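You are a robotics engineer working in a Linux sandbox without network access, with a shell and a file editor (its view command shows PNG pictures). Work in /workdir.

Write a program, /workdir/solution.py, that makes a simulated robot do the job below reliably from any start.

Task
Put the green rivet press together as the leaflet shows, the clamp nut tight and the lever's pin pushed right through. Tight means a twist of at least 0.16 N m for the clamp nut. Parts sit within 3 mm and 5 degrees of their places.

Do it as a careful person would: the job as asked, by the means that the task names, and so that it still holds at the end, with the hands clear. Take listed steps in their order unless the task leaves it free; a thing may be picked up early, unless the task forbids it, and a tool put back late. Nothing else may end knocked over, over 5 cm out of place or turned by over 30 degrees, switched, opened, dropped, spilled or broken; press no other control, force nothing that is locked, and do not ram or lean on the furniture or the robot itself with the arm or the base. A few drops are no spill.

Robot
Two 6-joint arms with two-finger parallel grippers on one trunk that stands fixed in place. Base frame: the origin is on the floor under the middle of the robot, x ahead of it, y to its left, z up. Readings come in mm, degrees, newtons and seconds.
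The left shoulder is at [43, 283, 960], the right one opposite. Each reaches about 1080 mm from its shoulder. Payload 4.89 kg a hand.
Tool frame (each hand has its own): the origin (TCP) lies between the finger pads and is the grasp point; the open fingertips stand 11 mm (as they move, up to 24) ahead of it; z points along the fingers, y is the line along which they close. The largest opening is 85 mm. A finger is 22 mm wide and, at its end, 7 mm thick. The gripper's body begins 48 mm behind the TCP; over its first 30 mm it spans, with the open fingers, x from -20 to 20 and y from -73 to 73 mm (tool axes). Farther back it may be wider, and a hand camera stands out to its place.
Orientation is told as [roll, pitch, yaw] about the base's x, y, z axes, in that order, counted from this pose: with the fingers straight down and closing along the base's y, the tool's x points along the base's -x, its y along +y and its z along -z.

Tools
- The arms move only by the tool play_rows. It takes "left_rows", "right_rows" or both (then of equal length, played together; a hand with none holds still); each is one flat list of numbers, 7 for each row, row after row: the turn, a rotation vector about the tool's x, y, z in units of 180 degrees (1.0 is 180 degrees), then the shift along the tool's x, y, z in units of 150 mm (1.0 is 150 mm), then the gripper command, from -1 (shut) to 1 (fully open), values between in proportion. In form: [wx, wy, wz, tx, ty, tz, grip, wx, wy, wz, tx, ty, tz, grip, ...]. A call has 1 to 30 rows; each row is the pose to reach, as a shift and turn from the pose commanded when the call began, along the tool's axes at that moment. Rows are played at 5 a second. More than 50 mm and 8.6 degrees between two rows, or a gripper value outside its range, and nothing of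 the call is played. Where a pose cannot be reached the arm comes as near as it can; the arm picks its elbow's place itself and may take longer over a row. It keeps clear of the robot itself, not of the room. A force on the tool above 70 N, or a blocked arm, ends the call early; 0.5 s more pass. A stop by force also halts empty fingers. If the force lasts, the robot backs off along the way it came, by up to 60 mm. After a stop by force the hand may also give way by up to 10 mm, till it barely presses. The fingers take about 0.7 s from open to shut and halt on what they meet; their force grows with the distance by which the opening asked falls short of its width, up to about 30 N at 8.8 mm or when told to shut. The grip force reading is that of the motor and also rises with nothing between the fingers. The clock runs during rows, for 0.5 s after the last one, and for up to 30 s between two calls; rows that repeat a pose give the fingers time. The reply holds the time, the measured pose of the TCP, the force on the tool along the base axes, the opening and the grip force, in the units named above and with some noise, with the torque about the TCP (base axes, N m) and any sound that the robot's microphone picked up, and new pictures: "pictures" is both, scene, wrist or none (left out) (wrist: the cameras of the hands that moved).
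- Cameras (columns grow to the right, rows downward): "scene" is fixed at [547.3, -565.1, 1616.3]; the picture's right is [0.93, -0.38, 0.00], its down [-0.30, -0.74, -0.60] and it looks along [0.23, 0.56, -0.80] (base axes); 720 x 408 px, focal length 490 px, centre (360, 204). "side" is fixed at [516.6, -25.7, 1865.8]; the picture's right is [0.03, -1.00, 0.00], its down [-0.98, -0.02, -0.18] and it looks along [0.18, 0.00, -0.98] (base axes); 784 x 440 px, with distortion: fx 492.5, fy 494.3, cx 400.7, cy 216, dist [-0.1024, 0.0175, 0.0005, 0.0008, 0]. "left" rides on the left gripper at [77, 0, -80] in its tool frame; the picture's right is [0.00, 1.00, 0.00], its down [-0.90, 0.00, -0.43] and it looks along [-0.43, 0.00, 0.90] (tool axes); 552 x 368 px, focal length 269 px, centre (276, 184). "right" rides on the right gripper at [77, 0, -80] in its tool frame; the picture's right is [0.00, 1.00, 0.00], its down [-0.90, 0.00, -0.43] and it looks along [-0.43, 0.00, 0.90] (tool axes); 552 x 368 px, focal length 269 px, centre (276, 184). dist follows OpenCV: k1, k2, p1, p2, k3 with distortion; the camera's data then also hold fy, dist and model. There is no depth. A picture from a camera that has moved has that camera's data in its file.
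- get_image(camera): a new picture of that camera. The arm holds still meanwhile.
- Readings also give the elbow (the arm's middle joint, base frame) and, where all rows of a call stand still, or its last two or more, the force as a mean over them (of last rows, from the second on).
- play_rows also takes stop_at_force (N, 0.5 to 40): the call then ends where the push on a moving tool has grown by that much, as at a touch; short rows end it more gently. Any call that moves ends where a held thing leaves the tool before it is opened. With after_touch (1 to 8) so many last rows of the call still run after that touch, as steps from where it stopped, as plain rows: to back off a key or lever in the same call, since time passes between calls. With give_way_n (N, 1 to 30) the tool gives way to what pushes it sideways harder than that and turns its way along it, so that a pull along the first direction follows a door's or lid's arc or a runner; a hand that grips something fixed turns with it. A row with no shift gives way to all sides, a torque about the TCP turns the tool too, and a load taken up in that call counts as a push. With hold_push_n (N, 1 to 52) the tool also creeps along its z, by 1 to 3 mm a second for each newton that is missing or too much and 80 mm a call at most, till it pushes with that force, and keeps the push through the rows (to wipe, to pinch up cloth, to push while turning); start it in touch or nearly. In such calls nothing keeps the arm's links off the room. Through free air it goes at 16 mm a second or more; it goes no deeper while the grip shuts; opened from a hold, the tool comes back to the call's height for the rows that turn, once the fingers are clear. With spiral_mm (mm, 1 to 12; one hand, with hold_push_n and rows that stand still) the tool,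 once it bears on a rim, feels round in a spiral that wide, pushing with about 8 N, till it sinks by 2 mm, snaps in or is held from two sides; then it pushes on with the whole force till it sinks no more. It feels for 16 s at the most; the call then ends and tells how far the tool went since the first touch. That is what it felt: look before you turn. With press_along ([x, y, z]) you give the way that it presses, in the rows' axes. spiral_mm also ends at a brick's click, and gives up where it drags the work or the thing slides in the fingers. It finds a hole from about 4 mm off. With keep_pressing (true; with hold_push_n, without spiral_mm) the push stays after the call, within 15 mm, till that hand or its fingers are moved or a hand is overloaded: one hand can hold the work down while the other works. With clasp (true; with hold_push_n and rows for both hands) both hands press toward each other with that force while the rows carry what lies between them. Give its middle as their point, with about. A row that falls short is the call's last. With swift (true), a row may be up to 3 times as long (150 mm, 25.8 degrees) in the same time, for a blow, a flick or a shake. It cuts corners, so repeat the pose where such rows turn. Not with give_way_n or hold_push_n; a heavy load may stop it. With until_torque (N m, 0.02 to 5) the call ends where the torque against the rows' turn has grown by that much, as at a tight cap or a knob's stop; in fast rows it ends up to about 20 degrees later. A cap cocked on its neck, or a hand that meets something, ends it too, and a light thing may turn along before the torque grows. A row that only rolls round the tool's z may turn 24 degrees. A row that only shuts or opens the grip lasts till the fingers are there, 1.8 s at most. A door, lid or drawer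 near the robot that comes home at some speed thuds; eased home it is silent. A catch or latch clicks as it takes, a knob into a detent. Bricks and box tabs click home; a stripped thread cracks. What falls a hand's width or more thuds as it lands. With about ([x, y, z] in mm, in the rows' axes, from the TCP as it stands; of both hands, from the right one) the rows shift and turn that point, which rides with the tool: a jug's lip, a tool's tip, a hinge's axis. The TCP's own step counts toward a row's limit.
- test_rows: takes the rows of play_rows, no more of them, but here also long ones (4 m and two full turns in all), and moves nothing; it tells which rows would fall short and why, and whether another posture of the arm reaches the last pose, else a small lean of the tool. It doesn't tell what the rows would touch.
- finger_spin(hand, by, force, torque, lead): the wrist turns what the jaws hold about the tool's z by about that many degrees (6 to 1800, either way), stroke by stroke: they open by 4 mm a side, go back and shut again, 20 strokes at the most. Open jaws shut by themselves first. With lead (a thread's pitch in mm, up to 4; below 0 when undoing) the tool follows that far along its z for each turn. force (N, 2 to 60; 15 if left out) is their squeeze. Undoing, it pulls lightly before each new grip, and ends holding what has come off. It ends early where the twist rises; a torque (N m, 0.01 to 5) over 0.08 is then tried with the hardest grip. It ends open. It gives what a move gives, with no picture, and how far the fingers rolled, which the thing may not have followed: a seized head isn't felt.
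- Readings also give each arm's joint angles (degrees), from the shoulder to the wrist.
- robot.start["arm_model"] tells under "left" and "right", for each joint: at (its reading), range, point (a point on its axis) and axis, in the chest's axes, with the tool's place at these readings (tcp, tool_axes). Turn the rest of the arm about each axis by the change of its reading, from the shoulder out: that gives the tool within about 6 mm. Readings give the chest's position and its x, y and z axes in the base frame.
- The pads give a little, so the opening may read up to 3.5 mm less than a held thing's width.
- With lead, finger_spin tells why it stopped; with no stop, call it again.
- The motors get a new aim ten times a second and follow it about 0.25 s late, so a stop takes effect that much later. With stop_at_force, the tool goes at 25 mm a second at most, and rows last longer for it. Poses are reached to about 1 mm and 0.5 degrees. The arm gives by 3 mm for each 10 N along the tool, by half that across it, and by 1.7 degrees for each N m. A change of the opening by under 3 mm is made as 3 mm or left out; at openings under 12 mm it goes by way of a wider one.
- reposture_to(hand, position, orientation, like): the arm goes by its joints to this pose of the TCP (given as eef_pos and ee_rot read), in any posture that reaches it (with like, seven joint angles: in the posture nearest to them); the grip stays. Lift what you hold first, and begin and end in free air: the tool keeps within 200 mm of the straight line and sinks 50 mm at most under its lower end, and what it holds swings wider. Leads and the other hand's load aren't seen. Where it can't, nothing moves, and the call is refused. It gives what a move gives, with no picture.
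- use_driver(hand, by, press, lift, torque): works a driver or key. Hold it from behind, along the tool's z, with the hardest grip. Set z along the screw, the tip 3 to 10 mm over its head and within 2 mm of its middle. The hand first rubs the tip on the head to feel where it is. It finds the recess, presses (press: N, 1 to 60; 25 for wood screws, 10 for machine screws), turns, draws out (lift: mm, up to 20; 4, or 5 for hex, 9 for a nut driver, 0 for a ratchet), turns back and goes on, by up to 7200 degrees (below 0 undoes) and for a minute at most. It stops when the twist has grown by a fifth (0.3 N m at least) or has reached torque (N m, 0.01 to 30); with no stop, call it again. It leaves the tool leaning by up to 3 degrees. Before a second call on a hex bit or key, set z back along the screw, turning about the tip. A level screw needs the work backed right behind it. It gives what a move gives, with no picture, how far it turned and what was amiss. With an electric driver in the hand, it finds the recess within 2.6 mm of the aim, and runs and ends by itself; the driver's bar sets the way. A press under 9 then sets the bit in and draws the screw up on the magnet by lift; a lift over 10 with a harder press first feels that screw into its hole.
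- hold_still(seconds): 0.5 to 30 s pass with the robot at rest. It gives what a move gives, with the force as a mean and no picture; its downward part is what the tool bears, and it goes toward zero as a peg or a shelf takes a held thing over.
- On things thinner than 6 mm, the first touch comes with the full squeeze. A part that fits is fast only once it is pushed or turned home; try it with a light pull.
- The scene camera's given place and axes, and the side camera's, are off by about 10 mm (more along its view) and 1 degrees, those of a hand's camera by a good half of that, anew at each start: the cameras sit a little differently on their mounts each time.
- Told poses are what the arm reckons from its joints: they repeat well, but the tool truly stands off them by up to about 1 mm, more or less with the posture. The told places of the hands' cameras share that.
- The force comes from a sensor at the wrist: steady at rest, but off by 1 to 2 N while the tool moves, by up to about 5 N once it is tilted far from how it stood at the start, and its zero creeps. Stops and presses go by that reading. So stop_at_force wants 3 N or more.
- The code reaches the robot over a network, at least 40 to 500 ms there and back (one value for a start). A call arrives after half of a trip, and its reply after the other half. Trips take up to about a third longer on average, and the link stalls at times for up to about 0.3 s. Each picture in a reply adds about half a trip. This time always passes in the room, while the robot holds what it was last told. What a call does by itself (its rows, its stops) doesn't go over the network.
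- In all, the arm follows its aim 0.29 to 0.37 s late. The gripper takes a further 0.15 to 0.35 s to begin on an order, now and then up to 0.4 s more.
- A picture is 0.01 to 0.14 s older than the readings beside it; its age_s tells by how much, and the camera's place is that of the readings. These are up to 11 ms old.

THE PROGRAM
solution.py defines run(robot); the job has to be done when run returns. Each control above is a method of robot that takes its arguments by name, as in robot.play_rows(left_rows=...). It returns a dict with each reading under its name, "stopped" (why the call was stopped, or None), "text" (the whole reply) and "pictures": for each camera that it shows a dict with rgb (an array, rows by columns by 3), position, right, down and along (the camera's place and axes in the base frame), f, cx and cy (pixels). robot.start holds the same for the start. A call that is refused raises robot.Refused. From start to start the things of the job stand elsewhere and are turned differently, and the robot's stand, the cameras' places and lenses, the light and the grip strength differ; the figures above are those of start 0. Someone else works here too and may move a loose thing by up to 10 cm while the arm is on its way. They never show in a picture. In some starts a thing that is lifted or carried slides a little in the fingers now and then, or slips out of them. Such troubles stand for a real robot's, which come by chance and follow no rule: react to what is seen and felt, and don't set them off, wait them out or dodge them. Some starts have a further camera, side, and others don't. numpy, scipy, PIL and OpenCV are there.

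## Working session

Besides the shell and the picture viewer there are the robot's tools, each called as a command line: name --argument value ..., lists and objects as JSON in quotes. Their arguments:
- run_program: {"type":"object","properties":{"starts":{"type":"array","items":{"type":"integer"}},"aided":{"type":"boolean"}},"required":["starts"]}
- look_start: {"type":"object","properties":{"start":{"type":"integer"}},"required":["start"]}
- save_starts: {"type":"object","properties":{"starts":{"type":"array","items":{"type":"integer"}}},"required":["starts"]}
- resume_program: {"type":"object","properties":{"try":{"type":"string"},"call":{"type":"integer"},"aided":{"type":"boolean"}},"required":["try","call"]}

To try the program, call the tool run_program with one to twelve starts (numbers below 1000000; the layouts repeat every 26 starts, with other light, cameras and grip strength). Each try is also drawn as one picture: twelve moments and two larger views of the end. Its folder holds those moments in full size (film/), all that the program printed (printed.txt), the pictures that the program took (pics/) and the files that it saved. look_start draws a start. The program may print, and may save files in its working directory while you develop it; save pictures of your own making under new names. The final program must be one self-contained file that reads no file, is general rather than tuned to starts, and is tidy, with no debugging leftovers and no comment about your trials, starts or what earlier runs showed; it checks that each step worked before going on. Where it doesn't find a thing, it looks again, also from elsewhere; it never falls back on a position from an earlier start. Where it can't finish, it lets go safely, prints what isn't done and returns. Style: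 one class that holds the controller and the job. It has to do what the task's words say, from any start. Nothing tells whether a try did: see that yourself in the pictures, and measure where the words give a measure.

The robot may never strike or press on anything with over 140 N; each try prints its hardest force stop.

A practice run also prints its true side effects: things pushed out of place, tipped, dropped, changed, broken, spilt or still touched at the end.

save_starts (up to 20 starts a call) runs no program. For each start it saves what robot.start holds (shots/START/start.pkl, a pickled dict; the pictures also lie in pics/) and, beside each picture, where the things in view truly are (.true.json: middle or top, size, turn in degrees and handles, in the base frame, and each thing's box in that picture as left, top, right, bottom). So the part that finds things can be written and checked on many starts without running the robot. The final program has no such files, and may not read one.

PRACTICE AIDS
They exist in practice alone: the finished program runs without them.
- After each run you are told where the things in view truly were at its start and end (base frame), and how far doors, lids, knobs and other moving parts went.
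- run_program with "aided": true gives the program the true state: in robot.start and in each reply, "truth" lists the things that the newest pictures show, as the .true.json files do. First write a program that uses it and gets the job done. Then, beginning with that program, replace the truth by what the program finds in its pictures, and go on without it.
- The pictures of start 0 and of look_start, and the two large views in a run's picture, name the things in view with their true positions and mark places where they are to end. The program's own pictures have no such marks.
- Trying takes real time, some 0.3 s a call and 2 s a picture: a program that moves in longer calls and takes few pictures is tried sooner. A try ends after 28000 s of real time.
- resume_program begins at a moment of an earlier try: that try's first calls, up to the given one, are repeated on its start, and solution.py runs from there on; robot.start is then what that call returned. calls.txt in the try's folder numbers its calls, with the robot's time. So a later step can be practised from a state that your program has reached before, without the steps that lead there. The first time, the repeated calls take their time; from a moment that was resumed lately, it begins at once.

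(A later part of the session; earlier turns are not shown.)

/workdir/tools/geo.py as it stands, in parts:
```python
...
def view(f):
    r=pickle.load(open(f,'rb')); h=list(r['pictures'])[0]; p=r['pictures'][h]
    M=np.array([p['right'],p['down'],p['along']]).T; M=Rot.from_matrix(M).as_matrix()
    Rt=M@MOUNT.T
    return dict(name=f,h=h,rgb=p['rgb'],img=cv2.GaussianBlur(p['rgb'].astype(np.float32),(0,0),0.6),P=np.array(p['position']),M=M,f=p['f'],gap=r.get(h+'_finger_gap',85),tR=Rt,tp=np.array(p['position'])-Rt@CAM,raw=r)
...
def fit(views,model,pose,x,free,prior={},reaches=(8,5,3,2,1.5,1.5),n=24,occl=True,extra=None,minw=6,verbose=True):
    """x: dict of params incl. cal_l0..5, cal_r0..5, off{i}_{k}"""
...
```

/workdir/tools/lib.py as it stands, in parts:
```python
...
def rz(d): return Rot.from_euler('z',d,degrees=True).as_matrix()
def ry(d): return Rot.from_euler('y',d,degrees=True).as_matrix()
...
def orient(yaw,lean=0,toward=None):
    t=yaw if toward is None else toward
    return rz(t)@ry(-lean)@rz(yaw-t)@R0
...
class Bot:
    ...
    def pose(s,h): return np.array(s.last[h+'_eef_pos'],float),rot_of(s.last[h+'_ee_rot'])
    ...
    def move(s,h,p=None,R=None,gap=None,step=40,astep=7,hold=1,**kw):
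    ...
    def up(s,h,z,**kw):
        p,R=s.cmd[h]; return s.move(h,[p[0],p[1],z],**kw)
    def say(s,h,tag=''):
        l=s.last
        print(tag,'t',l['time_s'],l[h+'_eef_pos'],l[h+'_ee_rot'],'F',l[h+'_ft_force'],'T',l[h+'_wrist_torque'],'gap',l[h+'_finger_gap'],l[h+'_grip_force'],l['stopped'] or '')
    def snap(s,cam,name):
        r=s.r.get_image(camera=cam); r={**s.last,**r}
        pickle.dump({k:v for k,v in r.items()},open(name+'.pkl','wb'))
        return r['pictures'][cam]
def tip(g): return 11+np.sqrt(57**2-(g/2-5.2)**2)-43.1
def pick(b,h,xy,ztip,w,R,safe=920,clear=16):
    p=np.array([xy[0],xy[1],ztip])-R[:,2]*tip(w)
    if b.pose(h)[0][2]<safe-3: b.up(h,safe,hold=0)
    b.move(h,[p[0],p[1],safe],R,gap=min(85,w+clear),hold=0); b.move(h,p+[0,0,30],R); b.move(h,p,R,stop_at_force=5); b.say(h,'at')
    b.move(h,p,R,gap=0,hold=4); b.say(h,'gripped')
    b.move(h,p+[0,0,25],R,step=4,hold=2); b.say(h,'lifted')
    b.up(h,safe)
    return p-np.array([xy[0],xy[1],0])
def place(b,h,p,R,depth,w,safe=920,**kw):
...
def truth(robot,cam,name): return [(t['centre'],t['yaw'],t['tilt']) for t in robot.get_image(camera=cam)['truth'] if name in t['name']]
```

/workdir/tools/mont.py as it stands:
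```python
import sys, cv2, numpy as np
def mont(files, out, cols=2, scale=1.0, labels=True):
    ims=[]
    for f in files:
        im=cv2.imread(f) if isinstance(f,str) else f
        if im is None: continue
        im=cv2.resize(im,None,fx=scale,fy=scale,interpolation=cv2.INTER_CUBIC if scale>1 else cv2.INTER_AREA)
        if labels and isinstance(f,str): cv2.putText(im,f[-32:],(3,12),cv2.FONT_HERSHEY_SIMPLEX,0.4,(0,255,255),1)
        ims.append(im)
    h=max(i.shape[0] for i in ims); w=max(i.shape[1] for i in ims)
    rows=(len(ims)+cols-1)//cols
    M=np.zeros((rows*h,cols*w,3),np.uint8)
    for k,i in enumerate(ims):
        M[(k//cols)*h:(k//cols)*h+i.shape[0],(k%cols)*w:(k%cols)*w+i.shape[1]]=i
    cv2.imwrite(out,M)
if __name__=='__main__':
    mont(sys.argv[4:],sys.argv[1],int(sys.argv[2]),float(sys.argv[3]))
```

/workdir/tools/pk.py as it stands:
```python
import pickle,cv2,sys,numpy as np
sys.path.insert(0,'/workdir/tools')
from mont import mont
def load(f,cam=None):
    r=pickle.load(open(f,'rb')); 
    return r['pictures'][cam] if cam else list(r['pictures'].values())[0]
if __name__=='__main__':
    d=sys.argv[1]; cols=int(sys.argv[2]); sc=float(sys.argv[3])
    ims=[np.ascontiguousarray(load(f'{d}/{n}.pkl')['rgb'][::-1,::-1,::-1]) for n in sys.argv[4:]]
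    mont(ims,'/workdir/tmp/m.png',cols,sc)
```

resume_program --try "runs/013_start0" --call 217 --aided true

```text
start 0: the program ran to its end; ended at 524 s after 35 calls; force stops 0; side effects: rp nut is still touched; picture: runs/014_start0/film.png
truly, at the start (base frame, mm): brass rivet die middle [880.0, -170.0, 793.0], turned -90.0 degrees; die guard middle [939.0, 460.0, 749.0], turned 9.0 degrees; column collar middle [800.0, 231.0, 770.0], turned -59.0 degrees; press head middle [663.0, 202.0, 786.0], turned 111.0 degrees; return spring middle [640.0, -183.0, 755.0], turned 106.0 degrees; press ram middle [892.0, 88.0, 787.0], turned -140.0 degrees; press lever middle [705.0, -210.0, 758.0], turned -90.0 degrees; pivot pin middle [894.0, -302.0, 748.0], turned -79.0 degrees; clamp nut middle [1026.0, 346.0, 748.0], turned 59.0 degrees
truly, at the end (base frame, mm): brass rivet die middle [790.0, 0.0, 763.0], turned -85.0 degrees; die guard middle [943.0, 388.0, 749.0], turned 7.0 degrees; column collar middle [790.0, 100.0, 790.0], turned -59.0 degrees; press head middle [790.0, 61.0, 866.0], turned -90.0 degrees; return spring middle [640.0, -183.0, 755.0], turned 106.0 degrees; press ram middle [892.0, 88.0, 787.0], turned -140.0 degrees; press lever middle [705.0, -210.0, 758.0], turned -90.0 degrees; pivot pin middle [894.0, -302.0, 748.0], turned -79.0 degrees; clamp nut middle [790.0, 100.0, 858.0], turned -35.0 degrees; leaflet middle [1064.0, -89.0, 873.0], turned -92.0 degrees
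0 -115.7 -115.5 0.03 40.3 [] -10.0
1 -116.7 -116.3 0.14 40.3 [] 
2 -117.7 -117.3 0.14 40.3 [] 
3 -118.7 -118.2 0.05 40.7 [] -13.0
4 -119.7 -119.2 0.17 40.7 [] 
5 -120.7 -120.4 0.19 40.7 [] 
6 -121.7 -121.0 0.2 40.7 [] -16.0
7 -122.7 -122.3 0.18 40.7 [] 
8 -123.7 -122.9 0.22 40.7 [] 
9 -124.7 -124.0 0.2 40.7 [] -19.0
10 -125.7 -125.3 0.24 40.7 [] 
11 -126.7 -125.8 0.25 40.7 [] 
12 -127.7 -126.9 0.25 40.7 [] -21.0
13 -128.7 -127.9 0.26 40.7 [] 
14 -129.7 -128.9 0.28 40.7 [] 
15 -130.7 -129.9 0.29 40.7 [] -24.0
16 -131.7 -130.9 0.29 40.7 [] 
17 -132.7 -131.8 0.29 40.7 [] 
18 -133.7 -132.8 0.28 40.7 [] -27.0
19 -134.7 -134.3 0.02 40.7 [] 
20 -135.7 -135.2 0.04 40.7 [] 
21 -136.7 -136.6 0.02 40.7 [] -31.0
22 -137.7 -137.6 0.02 40.7 [] 
23 -138.7 -138.5 0.03 40.7 [] 
24 -139.7 -139.4 0.02 40.7 [] -34.0
25 -140.7 -140.4 0.01 40.7 []
```

```bash
cd /workdir
cat tools/lib.py > solution.py; cat >> solution.py <<'E'
def run(robot):
    b=Bot(robot); h='left'
    b.move(h,gap=55,hold=1); b.up(h,960)
    b.move(h,[600,400,1000],orient(0))
    h='right'; R=orient(30,20)
    o=pick(b,h,(640.3,-182.7),754,22,R,safe=830)
    b.up(h,950); R=orient(80,20)
    o=rz(50)@o
    place(b,h,o+[790,0,110],R,4,22,safe=950)
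    b.move(h,[600,-350,1000],orient(0))
    h='left'; R=orient(-20,10)
    o=pick(b,h,(891.7,88.6),821,28,R,safe=880)
    b.move(h,[800,130,900],R); b.move(h,[780,130,1010],R);R=orient(-90,10); o=rz(-70)@o
    place(b,h,o+[790,0,58],R,84,28,safe=1010)
    print(truth(robot,h,'ram'),truth(robot,h,'head'))
    b.move(h,[600,400,1000],orient(0))
    h='right'; R=orient(10.7,0); u=rz(10.7)[:,0]
    b.move(h,[880,-302,830],R); b.snap(h,'pin0'); print(truth(robot,h,'pin'))
    o=pick(b,h,np.array([891,-302.4,0])-u*13,742,18,R,safe=830); b.snap(h,'pinheld')
    b.move(h,[780,-250,850]); R=orient(0)
    b.move(h,[660,30,850],R); b.move(h,[660,30,775],R); b.move(h,[660,30,762],R,step=3,stop_at_force=4); b.say(h); b.move(h,gap=34,hold=2); b.up(h,850)
    print(truth(robot,h,'pin'))
    b.move(h,[650,-250,900],orient(90,15))
    b.move('left',[650,30,850],orient(0,15)); b.snap('left','pin1')
E
```

```text
(no output)
```

resume_program --try "runs/014_start0" --call 226 --aided true

```text
start 0: the program ran to its end; ended at 625 s after 61 calls; force stops 0; side effects: none; picture: runs/015_start0/film.png
truly, at the start (base frame, mm): brass rivet die middle [880.0, -170.0, 793.0], turned -90.0 degrees; die guard middle [939.0, 460.0, 749.0], turned 9.0 degrees; column collar middle [800.0, 231.0, 770.0], turned -59.0 degrees; press head middle [663.0, 202.0, 786.0], turned 111.0 degrees; return spring middle [640.0, -183.0, 755.0], turned 106.0 degrees; press ram middle [892.0, 88.0, 787.0], turned -140.0 degrees; press lever middle [705.0, -210.0, 758.0], turned -90.0 degrees; pivot pin middle [894.0, -302.0, 748.0], turned -79.0 degrees; clamp nut middle [1026.0, 346.0, 748.0], turned 59.0 degrees
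truly, at the end (base frame, mm): brass rivet die middle [790.0, 0.0, 763.0], turned -44.0 degrees; die guard middle [943.0, 388.0, 749.0], turned 7.0 degrees; column collar middle [790.0, 100.0, 790.0], turned -58.0 degrees; press head middle [792.0, 61.0, 866.0], turned -88.0 degrees; return spring middle [892.0, -86.0, 751.0], turned 27.0 degrees; press ram middle [814.0, -109.0, 750.0], turned -127.0 degrees; press lever middle [705.0, -210.0, 758.0], turned -90.0 degrees; pivot pin middle [675.0, 30.0, 748.0], turned -90.0 degrees; clamp nut middle [790.0, 100.0, 858.0], turned -15.0 degrees; leaflet middle [1064.0, -89.0, 873.0], turned -92.0 degrees
3, 0.0] gap 21.3 29.9 
above t 518.9 [788.5, -8.3, 896.1] [-0.2, -19.9, 79.9] F [0.1, 0.2, -0.5] T [0.0, 0.0, 0.0] gap 21.3 31.1 
down t 521.4 [789.0, -8.4, 886.5] [-0.3, -20.1, 80.0] F [-0.2, -0.3, 3.6] T [0.08, 0.06, 0.02] gap 21.3 29.9 
   short by -0.6203329985910386
at t 538.2 [887.2, 89.0, 844.5] [0.1, -9.6, -20.6] F [0.1, -1.5, 0.2] T [0.23, 0.01, 0.05] gap 43.7 0.0 
gripped t 540.8 [887.2, 89.0, 844.8] [0.1, -9.7, -20.6] F [-0.2, -1.3, 0.8] T [0.17, -0.01, 0.04] gap 27.7 29.8 
lifted t 543.4 [887.0, 89.1, 869.2] [0.1, -9.6, -20.6] F [0.2, -1.3, -2.0] T [0.2, 0.03, 0.02] gap 27.7 29.6 
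above t 553.9 [789.3, 4.1, 991.9] [0.0, -9.9, -90.3] F [-1.0, -0.5, -1.4] T [0.13, -0.12, 0.01] gap 27.4 29.5 
down t 564.0 [788.7, 3.6, 913.0] [0.0, -10.0, -90.3] F [-0.5, -0.8, 0.6] T [0.0, -0.06, -0.01] gap 27.4 29.8 stopped in row 12 (left hand): the force on the tool changed by as much as was asked; the commanded pose now lies on the row's line, as far along as the tool got
   short by 10.151299633226927
spiral t 581.4 [785.4, 2.8, 911.1] [0.1, -10.4, -90.8] F [-1.2, -5.2, 5.1] T [-0.09, -0.19, 0.02] gap 27.4 30.0 
02.4, 110.7, 90.0, -6.9]
right_elbow: [122.0, -419.9, 1380.9]
left joints allow a turn about the tool's z of: [100.0, -240.0]
the left tool went since the first touch: [-3.1, -0.5, -1.8]
chest position: [-0.1, -0.2, 960.0]
chest axes: [[1.0, 0.0, 0.0001], [0.0, 1.0, 0.0001], [-0.0001, -0.0001, 1.0]]
   short by 8.25129963322695
down2 t 582.8 [785.9, 3.3, 911.4] [-0.1, -10.2, -90.8] F [-1.9, -3.3, 0.6] T [-0.03, -0.25, 0.03] gap 27.4 30.2 stopped in row 4 (left hand): the force on the tool changed by as much as was asked; the commanded pose now lies on the row's line, as far along as the tool got
   short by 8.551299633226904
[([814.0, -109.0, 750.0], -127.0, 84)] [([792.0, 61.0, 866.0], -88.0, 1)]
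[([894.0, -302.0, 748.0], -79.0, 90)]
at t 599.9 [878.5, -304.2, 766.5] [0.0, -0.2, 10.9] F [0.3, 0.7, -0.1] T [-0.07, 0.03, 0.01] gap 34.6 0.0 
gripped t 602.1 [878.4, -304.2, 766.5] [0.0, -0.2, 10.9] F [0.3, 0.8, -0.1] T [-0.07, 0.04, 0.0] gap 17.9 30.2 
lifted t 604.8 [877.7, -304.2, 791.5] [0.0, -0.2, 10.9] F [0.8, 0.7, -1.1] T [-0.07, 0.12, 0.0] gap 17.9 29.9 
 t 613.7 [659.4, 29.7, 766.5] [0.0, -0.1, 0.3] F [0.5, 0.7, -0.5] T [-0.07, 0.04, 0.0] gap 17.9 29.0 stopped in row 6 (right hand): the force on the tool changed by as much as was asked; the commanded pose now lies on the row's line, as far along as the tool got
[([675.0, 30.0, 748.0], -90.0, 90)]
```

```bash
cd /workdir; ls runs/015_start0 runs/015_start0/film; python3 tools/pk.py runs/015_start0 3 1.0 above0 after0 above1 after1 pinheld pin1
```

```text
runs/015_start0:
above0.pkl
above1.pkl
after0.pkl
after1.pkl
calls.txt
film
film.png
pics
pin0.pkl
pin1.pkl
pinheld.pkl
printed.txt
solution.py

runs/015_start0/film:
00_476s.png
01_502s.png
02_502s.png
03_530s.png
04_530s.png
05_561s.png
06_561s.png
07_592s.png
08_592s.png
09_625s.png
10_625s.png
11_625s.png
```

View /workdir/tmp/m.png

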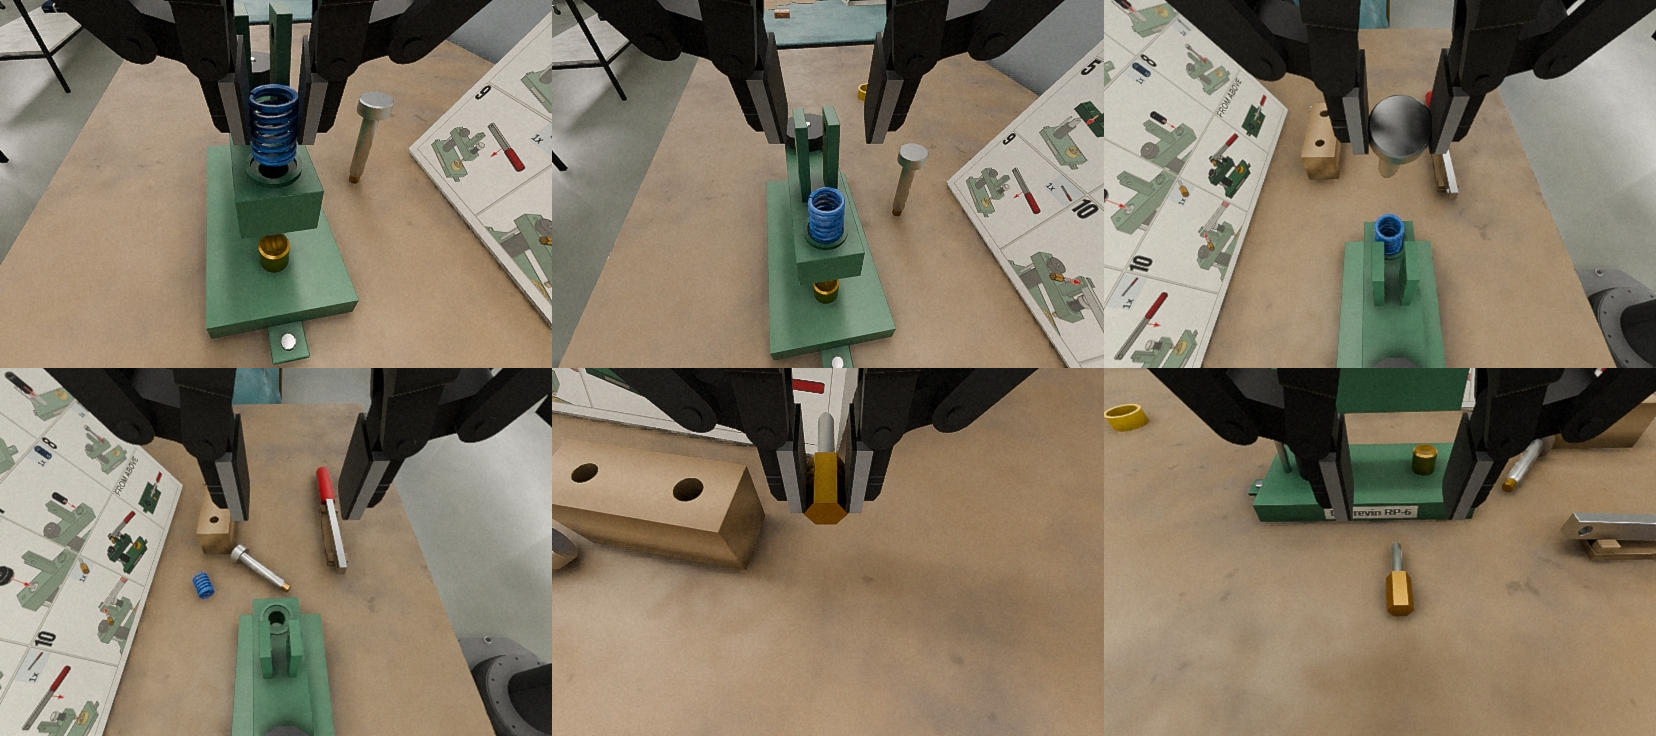

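```bash
cd /workdir; cat tools/lib.py > solution.py; cat >> solution.py <<'E'
def run(robot):
    b=Bot(robot); h='left'
    b.move(h,gap=55,hold=1); b.up(h,960)
    b.move(h,[600,400,1000],orient(0))
    h='right'; R=orient(30,20)
    o=pick(b,h,(640.3,-182.7),754,22,R,safe=830)
    b.up(h,950); R=orient(80,20)
    o=rz(50)@o
    place(b,h,o+[790,0,110],R,4,22,safe=950)
    b.move(h,[600,-350,1000],orient(0))
    h='left'; R=orient(-20,10)
    o=pick(b,h,(891.7,88.6),821,28,R,safe=880)
    b.move(h,[865,110,1030],R);R=orient(-90,10); o=rz(-70)@o
    place(b,h,o+[790,0,58],R,84,28,safe=1030)
    print(truth(robot,h,'ram'),truth(robot,h,'head'))
    b.move(h,[600,400,1000],orient(0))
    h='right'; R=orient(10.7,0); u=rz(10.7)[:,0]
    b.move(h,[880,-302,830],R)
    o=pick(b,h,np.array([891,-302.4,0])-u*13,742,18,R,safe=830)
    b.move(h,[780,-250,850]); R=orient(0)
    b.move(h,[660,30,850],R); b.move(h,[660,30,775],R); b.move(h,[660,30,762],R,step=3,stop_at_force=4); b.say(h); b.move(h,gap=34,hold=2); b.up(h,850)
    print(truth(robot,h,'pin'))
    R=orient(90,15)
    b.move(h,[650,-250,900],R)
    h='left'; R=orient(0,15)
    b.move(h,[650,30,850],R)
    # pin origin (shoulder) at 672,30
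    op=pick(b,h,(672-14,29.8),744.6,18,R,safe=830); b.snap(h,'pinheld'); op=op-[14,0,748]
    b.move(h,[690,37,925],R)
    h='right'
    L=rz(-90)@ry(3.2); hole=np.array([705.3,-106.8,764]); G=orient(90,15); g=np.array([110,0,-9+1.])
    Rg=L@rz(90)@G   # G given for lever yaw -90
    pt=hole+L@g; ol=pick(b,h,pt[:2],pt[2]+1,10,Rg,safe=850,clear=24); b.snap(h,'leverheld')
    tcp=ol+[pt[0],pt[1],0]; rel=L.T@(tcp-hole); print(rel)
    b.move(h,[720,-200,980],G)
    tgt=np.array([790,37,902.])+rz(-90)@rel
    b.move(h,tgt+[0,0,40],G,hold=2); b.say(h,'above'); b.snap('left','leverabove'); b.snap('right','leverabove_r'); b.snap('scene','leverabove_s')
    b.move(h,tgt+[0,0,-2],G,step=2,stop_at_force=3); b.say(h,'down'); print(tgt); b.snap('left','leverdown')
    h='left'
    b.move(h,op+[790-12.75-36,37,902],R,hold=2); b.say(h,'pin before'); b.snap(h,'pinbefore')
    print(op+[790-12.75,37,902])
    b.move(h,op+[790-12.75+2,37,902],R,step=1.5,stop_at_force=5); b.say(h,'pin in'); b.say('right'); b.snap(h,'pinin')
E
```

```text
(no output)
```

resume_program --try "runs/014_start0" --call 226 --aided true

```text
start 0: the program ran to its end; ended at 643 s after 80 calls; force stops 1, the hardest at 72 N; side effects: rp pin is still touched; picture: runs/016_start0/film.png
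truly, at the start (base frame, mm): brass rivet die middle [880.0, -170.0, 793.0], turned -90.0 degrees; die guard middle [939.0, 460.0, 749.0], turned 9.0 degrees; column collar middle [800.0, 231.0, 770.0], turned -59.0 degrees; press head middle [663.0, 202.0, 786.0], turned 111.0 degrees; return spring middle [640.0, -183.0, 755.0], turned 106.0 degrees; press ram middle [892.0, 88.0, 787.0], turned -140.0 degrees; press lever middle [705.0, -210.0, 758.0], turned -90.0 degrees; pivot pin middle [894.0, -302.0, 748.0], turned -79.0 degrees; clamp nut middle [1026.0, 346.0, 748.0], turned 59.0 degrees
truly, at the end (base frame, mm): brass rivet die middle [790.0, 0.0, 763.0], turned -85.0 degrees; die guard middle [943.0, 388.0, 749.0], turned 7.0 degrees; column collar middle [790.0, 100.0, 790.0], turned -58.0 degrees; press head middle [792.0, 61.0, 866.0], turned -88.0 degrees; return spring middle [794.0, 0.0, 864.0], turned 158.0 degrees; press ram middle [793.0, -1.0, 844.0], turned 152.0 degrees; press lever middle [705.0, -209.0, 758.0], turned -90.0 degrees; pivot pin middle [755.0, 36.0, 901.0], turned -91.0 degrees; clamp nut middle [790.0, 100.0, 858.0], turned -16.0 degrees; leaflet middle [1064.0, -89.0, 873.0], turned -92.0 degrees
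ed by as much as was asked; the commanded pose now lies on the row's line, as far along as the tool got
   short by -0.448700366773096
[([789.0, 0.0, 844.0], 150.0, 1)] [([790.0, 61.0, 866.0], -90.0, 1)]
at t 580.4 [878.2, -304.7, 765.8] [0.1, 0.0, 10.7] F [0.1, 0.6, -0.2] T [-0.06, 0.02, -0.01] gap 34.6 0.1 
gripped t 582.6 [878.2, -304.7, 766.0] [0.1, 0.0, 10.7] F [0.3, 0.3, 0.0] T [-0.03, 0.04, 0.0] gap 17.9 30.1 
lifted t 585.2 [877.7, -304.6, 791.7] [0.1, 0.0, 10.7] F [-0.2, 0.8, -1.3] T [-0.09, -0.04, -0.02] gap 17.9 29.7 
 t 594.0 [660.8, 30.0, 765.9] [0.0, 0.1, 0.0] F [0.3, 0.9, 0.2] T [-0.1, 0.04, 0.0] gap 17.9 30.0 stopped in row 6 (right hand): the force on the tool changed by as much as was asked; the commanded pose now lies on the row's line, as far along as the tool got
[([677.0, 30.0, 748.0], -90.0, 90)]
at t 609.9 [651.4, 31.2, 769.4] [0.2, -14.8, -0.1] F [0.5, -1.2, -0.6] T [0.19, 0.06, 0.04] gap 33.4 0.0 
gripped t 612.1 [651.4, 31.2, 769.4] [0.2, -14.8, -0.1] F [0.3, -1.3, -0.5] T [0.22, 0.02, 0.04] gap 17.9 29.6 
lifted t 614.7 [651.3, 31.2, 794.4] [0.2, -14.8, -0.1] F [0.8, -1.9, -1.2] T [0.29, 0.1, 0.05] gap 17.9 29.8 
at t 622.6 [706.4, -223.5, 774.8] [0.1, -18.4, 90.1] F [0.2, 0.5, -0.5] T [-0.02, 0.01, -0.01] gap 34.6 0.0 
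gripped t 624.8 [705.6, -223.4, 775.0] [0.3, -18.4, 90.1] F [-5.2, 0.1, 1.3] T [-0.09, 0.07, 0.08] gap 28.1 29.6 
lifted t 627.4 [705.6, -223.3, 775.3] [0.6, -17.9, 90.0] F [8.8, -1.2, -60.5] T [-0.13, -0.08, 0.06] gap 28.1 29.7 
[ 1.16388682e+02 -2.60145110e-14  1.70496549e+01]
above t 632.4 [792.2, -73.8, 955.9] [0.7, -14.6, 90.1] F [0.0, 0.2, -1.3] T [0.04, -0.02, -0.04] gap 0.0 23.7 
down t 638.5 [792.0, -74.9, 913.9] [0.7, -14.6, 90.1] F [0.3, 0.2, -0.7] T [0.01, 0.02, -0.01] gap 0.0 24.3 
[790.         -79.3886819  919.04965492]
pin before t 640.2 [720.7, 37.1, 922.4] [0.2, -14.7, -0.1] F [0.5, -0.8, -0.9] T [0.13, 0.07, 0.02] gap 17.9 30.1 
[756.83822603  37.         922.52906622]
pin in t 642.9 [729.1, 37.2, 922.4] [0.2, -14.8, -0.2] F [0.5, -2.1, -0.7] T [0.27, 0.13, 0.03] gap 17.9 29.9 stopped in row 8 (left hand): the force on the tool changed by as much as was asked; the commanded pose now lies on the row's line, as far along as the tool got
 t 642.9 [791.7, -74.7, 914.2] [0.7, -14.6, 90.1] F [0.2, 0.4, -0.8] T [0.0, 0.01, -0.02] gap 0.0 24.1 stopped in row 8 (left hand): the force on the tool changed by as much as was asked; the commanded pose now lies on the row's line, as far along as the tool got
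```

```bash
cd /workdir; cat > tmp/fb4.py <<'E'
import sys; sys.path.insert(0,'/workdir/tools')
from geo import *
C=pickle.load(open('/workdir/tmp/cal0.pkl','rb'))
vs=[view(f) for f in sorted(glob.glob('/workdir/runs/008_start0/r_lever*.pkl'))]+[view('/workdir/runs/005_start0/r4.pkl')]
def model(x,v):
    o=[('box',(-x['l'],-x['w'],0),(x['l'],x['w'],x['h']),'n'),('box',(-75,-5,12),(160,5,32),'h')]
    for a in(1,-1):
        for s in(1,-1):
            o.append(('box',(min(a*x['p0'],a*x['p1']),min(s*x['wi'],s*x['wo']),x['h']),(max(a*x['p0'],a*x['p1']),max(s*x['wi'],s*x['wo']),x['ht']),'n'))
    return o
x=dict(C,x=705,y=-176,z=740,yaw=-90,l=53,w=14,h=9,p0=41,p1=53,wi=6,wo=14,ht=18)
x,d=fit(vs,model,flat,x,['x','y','l','w','h','p0','p1','wi','wo','ht'],reaches=(5,4,3,2,1.5,1.5))
mont([d(i,3)[:400,:800] for i in (1,2,4,6)],'/workdir/tmp/m.png',2)
E
python3 tmp/fb4.py; grep -n "" runs/016_start0/calls.txt | sed -n '278,292p' | cut -d: -f2 | tr '\n' ';'
```

```text
n 1072 median |r| 0.284
x=705.25(0.03) y=-174.78(0.03) l=54.55(0.13) w=13.78(0.08) h=7.72(0.13) p0=41.34(0.04) p1=54.86(0.04) wi=6.39(0.05) wo=13.93(0.04) ht=16.04(0.05)
278 597.6 s get_image;279 601.7 s play_rows;280 604.9 s play_rows;281 606.5 s play_rows;282 607.7 s play_rows;283 609.9 s play_rows;284 612.1 s play_rows;285 614.7 s play_rows;286 615.9 s play_rows;287 616.1 s get_image;288 617.8 s play_rows;289 619.0 s play_rows;290 620.4 s play_rows;291 622.6 s play_rows;292 624.8 s play_rows;
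```

View /workdir/tmp/m.png

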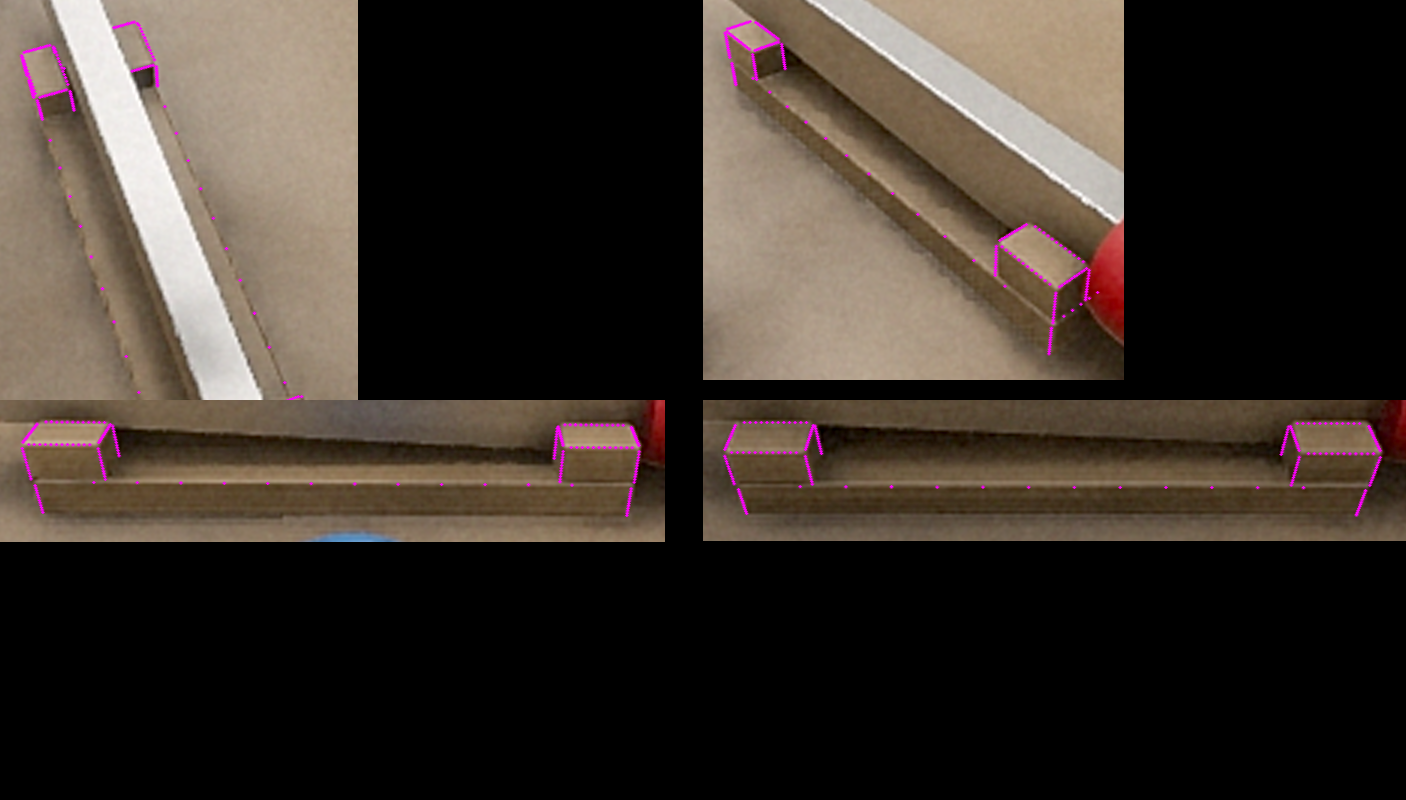

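```bash
cd /workdir; cat tools/lib.py > solution.py; cat >> solution.py <<'E'
def run(robot):
    b=Bot(robot)
    op=np.array([756.838,37,922.529])-[790-12.75,37,902]
    h='right'
    L=rz(-90)@ry(3.2); hole=np.array([705.3,-106.8,764]); G=orient(90,15); g=np.array([90,0,-6.])
    Rg=L@rz(90)@G
    pt=hole+L@g; ol=pick(b,h,pt[:2],pt[2],10,Rg,safe=850,clear=24); b.snap(h,'leverheld')
    b.last=robot.hold_still(seconds=1); b.say(h); print(truth(robot,h,'lever'))
    tcp=ol+[pt[0],pt[1],0]; rel=L.T@(tcp-hole); print(rel)
    b.move(h,[720,-200,980],G)
    tgt=np.array([790,37,902.])+rz(-90)@rel
    b.move(h,tgt+[0,0,40],G,hold=2); b.say(h,'above'); b.snap('left','leverabove'); b.snap('right','leverabove_r'); print(truth(robot,h,'lever'))
    b.move(h,tgt+[0,0,-1],G,step=2,stop_at_force=3); b.say(h,'down'); print(tgt); b.snap('left','leverdown'); print(truth(robot,h,'lever'),truth(robot,'left','pin'))
    h='left'; R=orient(0,15)
    b.move(h,op+[790-12.75-36,38,903],R,hold=2); b.say(h,'pin before'); b.snap(h,'pinbefore'); print(truth(robot,'left','pin'))
    for k in range(13):
        r=b.move(h,op+[790-12.75-33+3*k,38,903],R,hold=3); print(r['left_eef_pos'],r['left_ft_force'],r['right_ft_force'],truth(robot,h,'pin'),truth(robot,h,'head'))
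        if abs(r['left_ft_force'][0])>15: break
    b.snap(h,'pinin')
E
```

```text
(no output)
```

resume_program --try "runs/016_start0" --call 288 --aided true

```text
start 0: the program ran to its end; ended at 673 s after 61 calls; force stops 0; side effects: rp lever is still touched; rp pin is still touched; picture: runs/017_start0/film.png
truly, at the start (base frame, mm): brass rivet die middle [880.0, -170.0, 793.0], turned -90.0 degrees; die guard middle [939.0, 460.0, 749.0], turned 9.0 degrees; column collar middle [800.0, 231.0, 770.0], turned -59.0 degrees; press head middle [663.0, 202.0, 786.0], turned 111.0 degrees; return spring middle [640.0, -183.0, 755.0], turned 106.0 degrees; press ram middle [892.0, 88.0, 787.0], turned -140.0 degrees; press lever middle [705.0, -210.0, 758.0], turned -90.0 degrees; pivot pin middle [894.0, -302.0, 748.0], turned -79.0 degrees; clamp nut middle [1026.0, 346.0, 748.0], turned 59.0 degrees
truly, at the end (base frame, mm): brass rivet die middle [790.0, 0.0, 763.0], turned -85.0 degrees; die guard middle [943.0, 388.0, 749.0], turned 7.0 degrees; column collar middle [790.0, 100.0, 790.0], turned -58.0 degrees; press head middle [792.0, 61.0, 866.0], turned -88.0 degrees; return spring middle [795.0, 0.0, 864.0], turned 159.0 degrees; press ram middle [794.0, 0.0, 844.0], turned 153.0 degrees; press lever middle [791.0, -66.0, 901.0], turned -91.0 degrees; pivot pin middle [783.0, 36.0, 901.0], turned -90.0 degrees; clamp nut middle [790.0, 100.0, 858.0], turned -16.0 degrees; leaflet middle [1064.0, -89.0, 873.0], turned -92.0 degrees
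p 9.9 29.4 
lifted t 627.8 [705.0, -203.6, 801.8] [0.1, -18.6, 90.1] F [0.4, 0.4, -3.6] T [0.11, 0.03, -0.02] gap 9.9 30.4 
 t 631.2 [704.7, -203.4, 850.2] [0.1, -18.6, 90.1] F [-0.1, 0.5, -3.1] T [0.07, -0.04, -0.02] gap 9.9 30.0 
[([704.0, -210.0, 832.0], -90.0, 3)]
[ 9.64445034e+01 -2.16053330e-14  1.80512142e+01]
above t 635.3 [789.6, -59.1, 960.5] [-0.1, -15.2, 90.0] F [0.4, 0.2, -2.9] T [0.1, 0.04, 0.01] gap 9.9 29.5 
[([789.0, -67.0, 942.0], -90.0, 0)]
down t 641.4 [790.0, -59.1, 919.6] [-0.1, -15.2, 90.0] F [0.4, 0.2, -2.8] T [0.08, 0.05, -0.01] gap 9.9 30.1 
[790.         -59.44450341 920.05121415]
[([790.0, -67.0, 901.0], -90.0, 0)] [([716.0, 36.0, 904.0], -91.0, 90)]
pin before t 643.7 [720.6, 38.2, 923.4] [0.0, -15.2, -0.1] F [0.3, -1.9, -0.9] T [0.28, 0.03, 0.07] gap 17.9 29.3 
[([746.0, 37.0, 902.0], -91.0, 90)]
[723.7, 37.8, 923.2] [0.6, -1.5, -2.2] [0.2, 0.5, -2.9] [([750.0, 37.0, 902.0], -91.0, 90)] [([790.0, 61.0, 866.0], -90.0, 1)]
[726.2, 37.7, 923.2] [-2.4, -1.2, -1.1] [1.6, 0.3, -3.0] [([752.0, 37.0, 901.0], -91.0, 90)] [([791.0, 61.0, 866.0], -90.0, 1)]
[728.0, 37.5, 923.2] [-4.6, -1.2, -2.1] [3.2, 0.1, -3.3] [([754.0, 37.0, 902.0], -91.0, 89)] [([791.0, 61.0, 866.0], -89.0, 1)]
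[731.0, 37.5, 923.4] [-5.5, -2.2, -2.2] [4.6, 0.3, -3.4] [([757.0, 37.0, 902.0], -91.0, 89)] [([792.0, 61.0, 866.0], -88.0, 1)]
[733.9, 37.6, 923.4] [-5.9, -1.6, -1.5] [5.0, -0.1, -3.6] [([760.0, 37.0, 901.0], -91.0, 89)] [([792.0, 61.0, 866.0], -88.0, 1)]
[736.8, 37.4, 923.5] [-5.9, -2.0, -0.2] [5.1, 0.4, -3.4] [([763.0, 36.0, 902.0], -91.0, 89)] [([792.0, 61.0, 866.0], -88.0, 1)]
[739.7, 37.1, 923.7] [-6.1, -2.3, -0.3] [5.2, 0.3, -3.4] [([765.0, 36.0, 902.0], -91.0, 89)] [([792.0, 61.0, 866.0], -88.0, 1)]
[742.7, 37.1, 923.4] [-6.4, -2.4, -0.5] [5.2, 0.3, -3.5] [([768.0, 36.0, 902.0], -91.0, 89)] [([792.0, 61.0, 866.0], -88.0, 1)]
[746.2, 37.1, 923.6] [-6.6, -2.6, 0.1] [5.6, 0.8, -3.9] [([772.0, 36.0, 902.0], -91.0, 89)] [([792.0, 61.0, 866.0], -88.0, 1)]
[748.4, 37.5, 923.4] [-7.0, -1.8, -0.7] [5.5, 1.1, -3.9] [([774.0, 37.0, 901.0], -91.0, 89)] [([792.0, 61.0, 866.0], -88.0, 1)]
[751.9, 37.2, 923.2] [-6.9, -1.1, -0.6] [5.2, 1.5, -3.8] [([778.0, 36.0, 901.0], -90.0, 89)] [([792.0, 61.0, 866.0], -88.0, 1)]
[754.5, 37.2, 923.1] [-6.8, -1.4, -0.2] [5.5, 1.7, -4.1] [([780.0, 36.0, 901.0], -90.0, 89)] [([792.0, 61.0, 866.0], -88.0, 1)]
[757.5, 37.1, 923.2] [-9.2, -1.3, 0.0] [5.2, 1.6, -4.2] [([783.0, 36.0, 901.0], -90.0, 89)] [([792.0, 61.0, 866.0], -88.0, 1)]
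```

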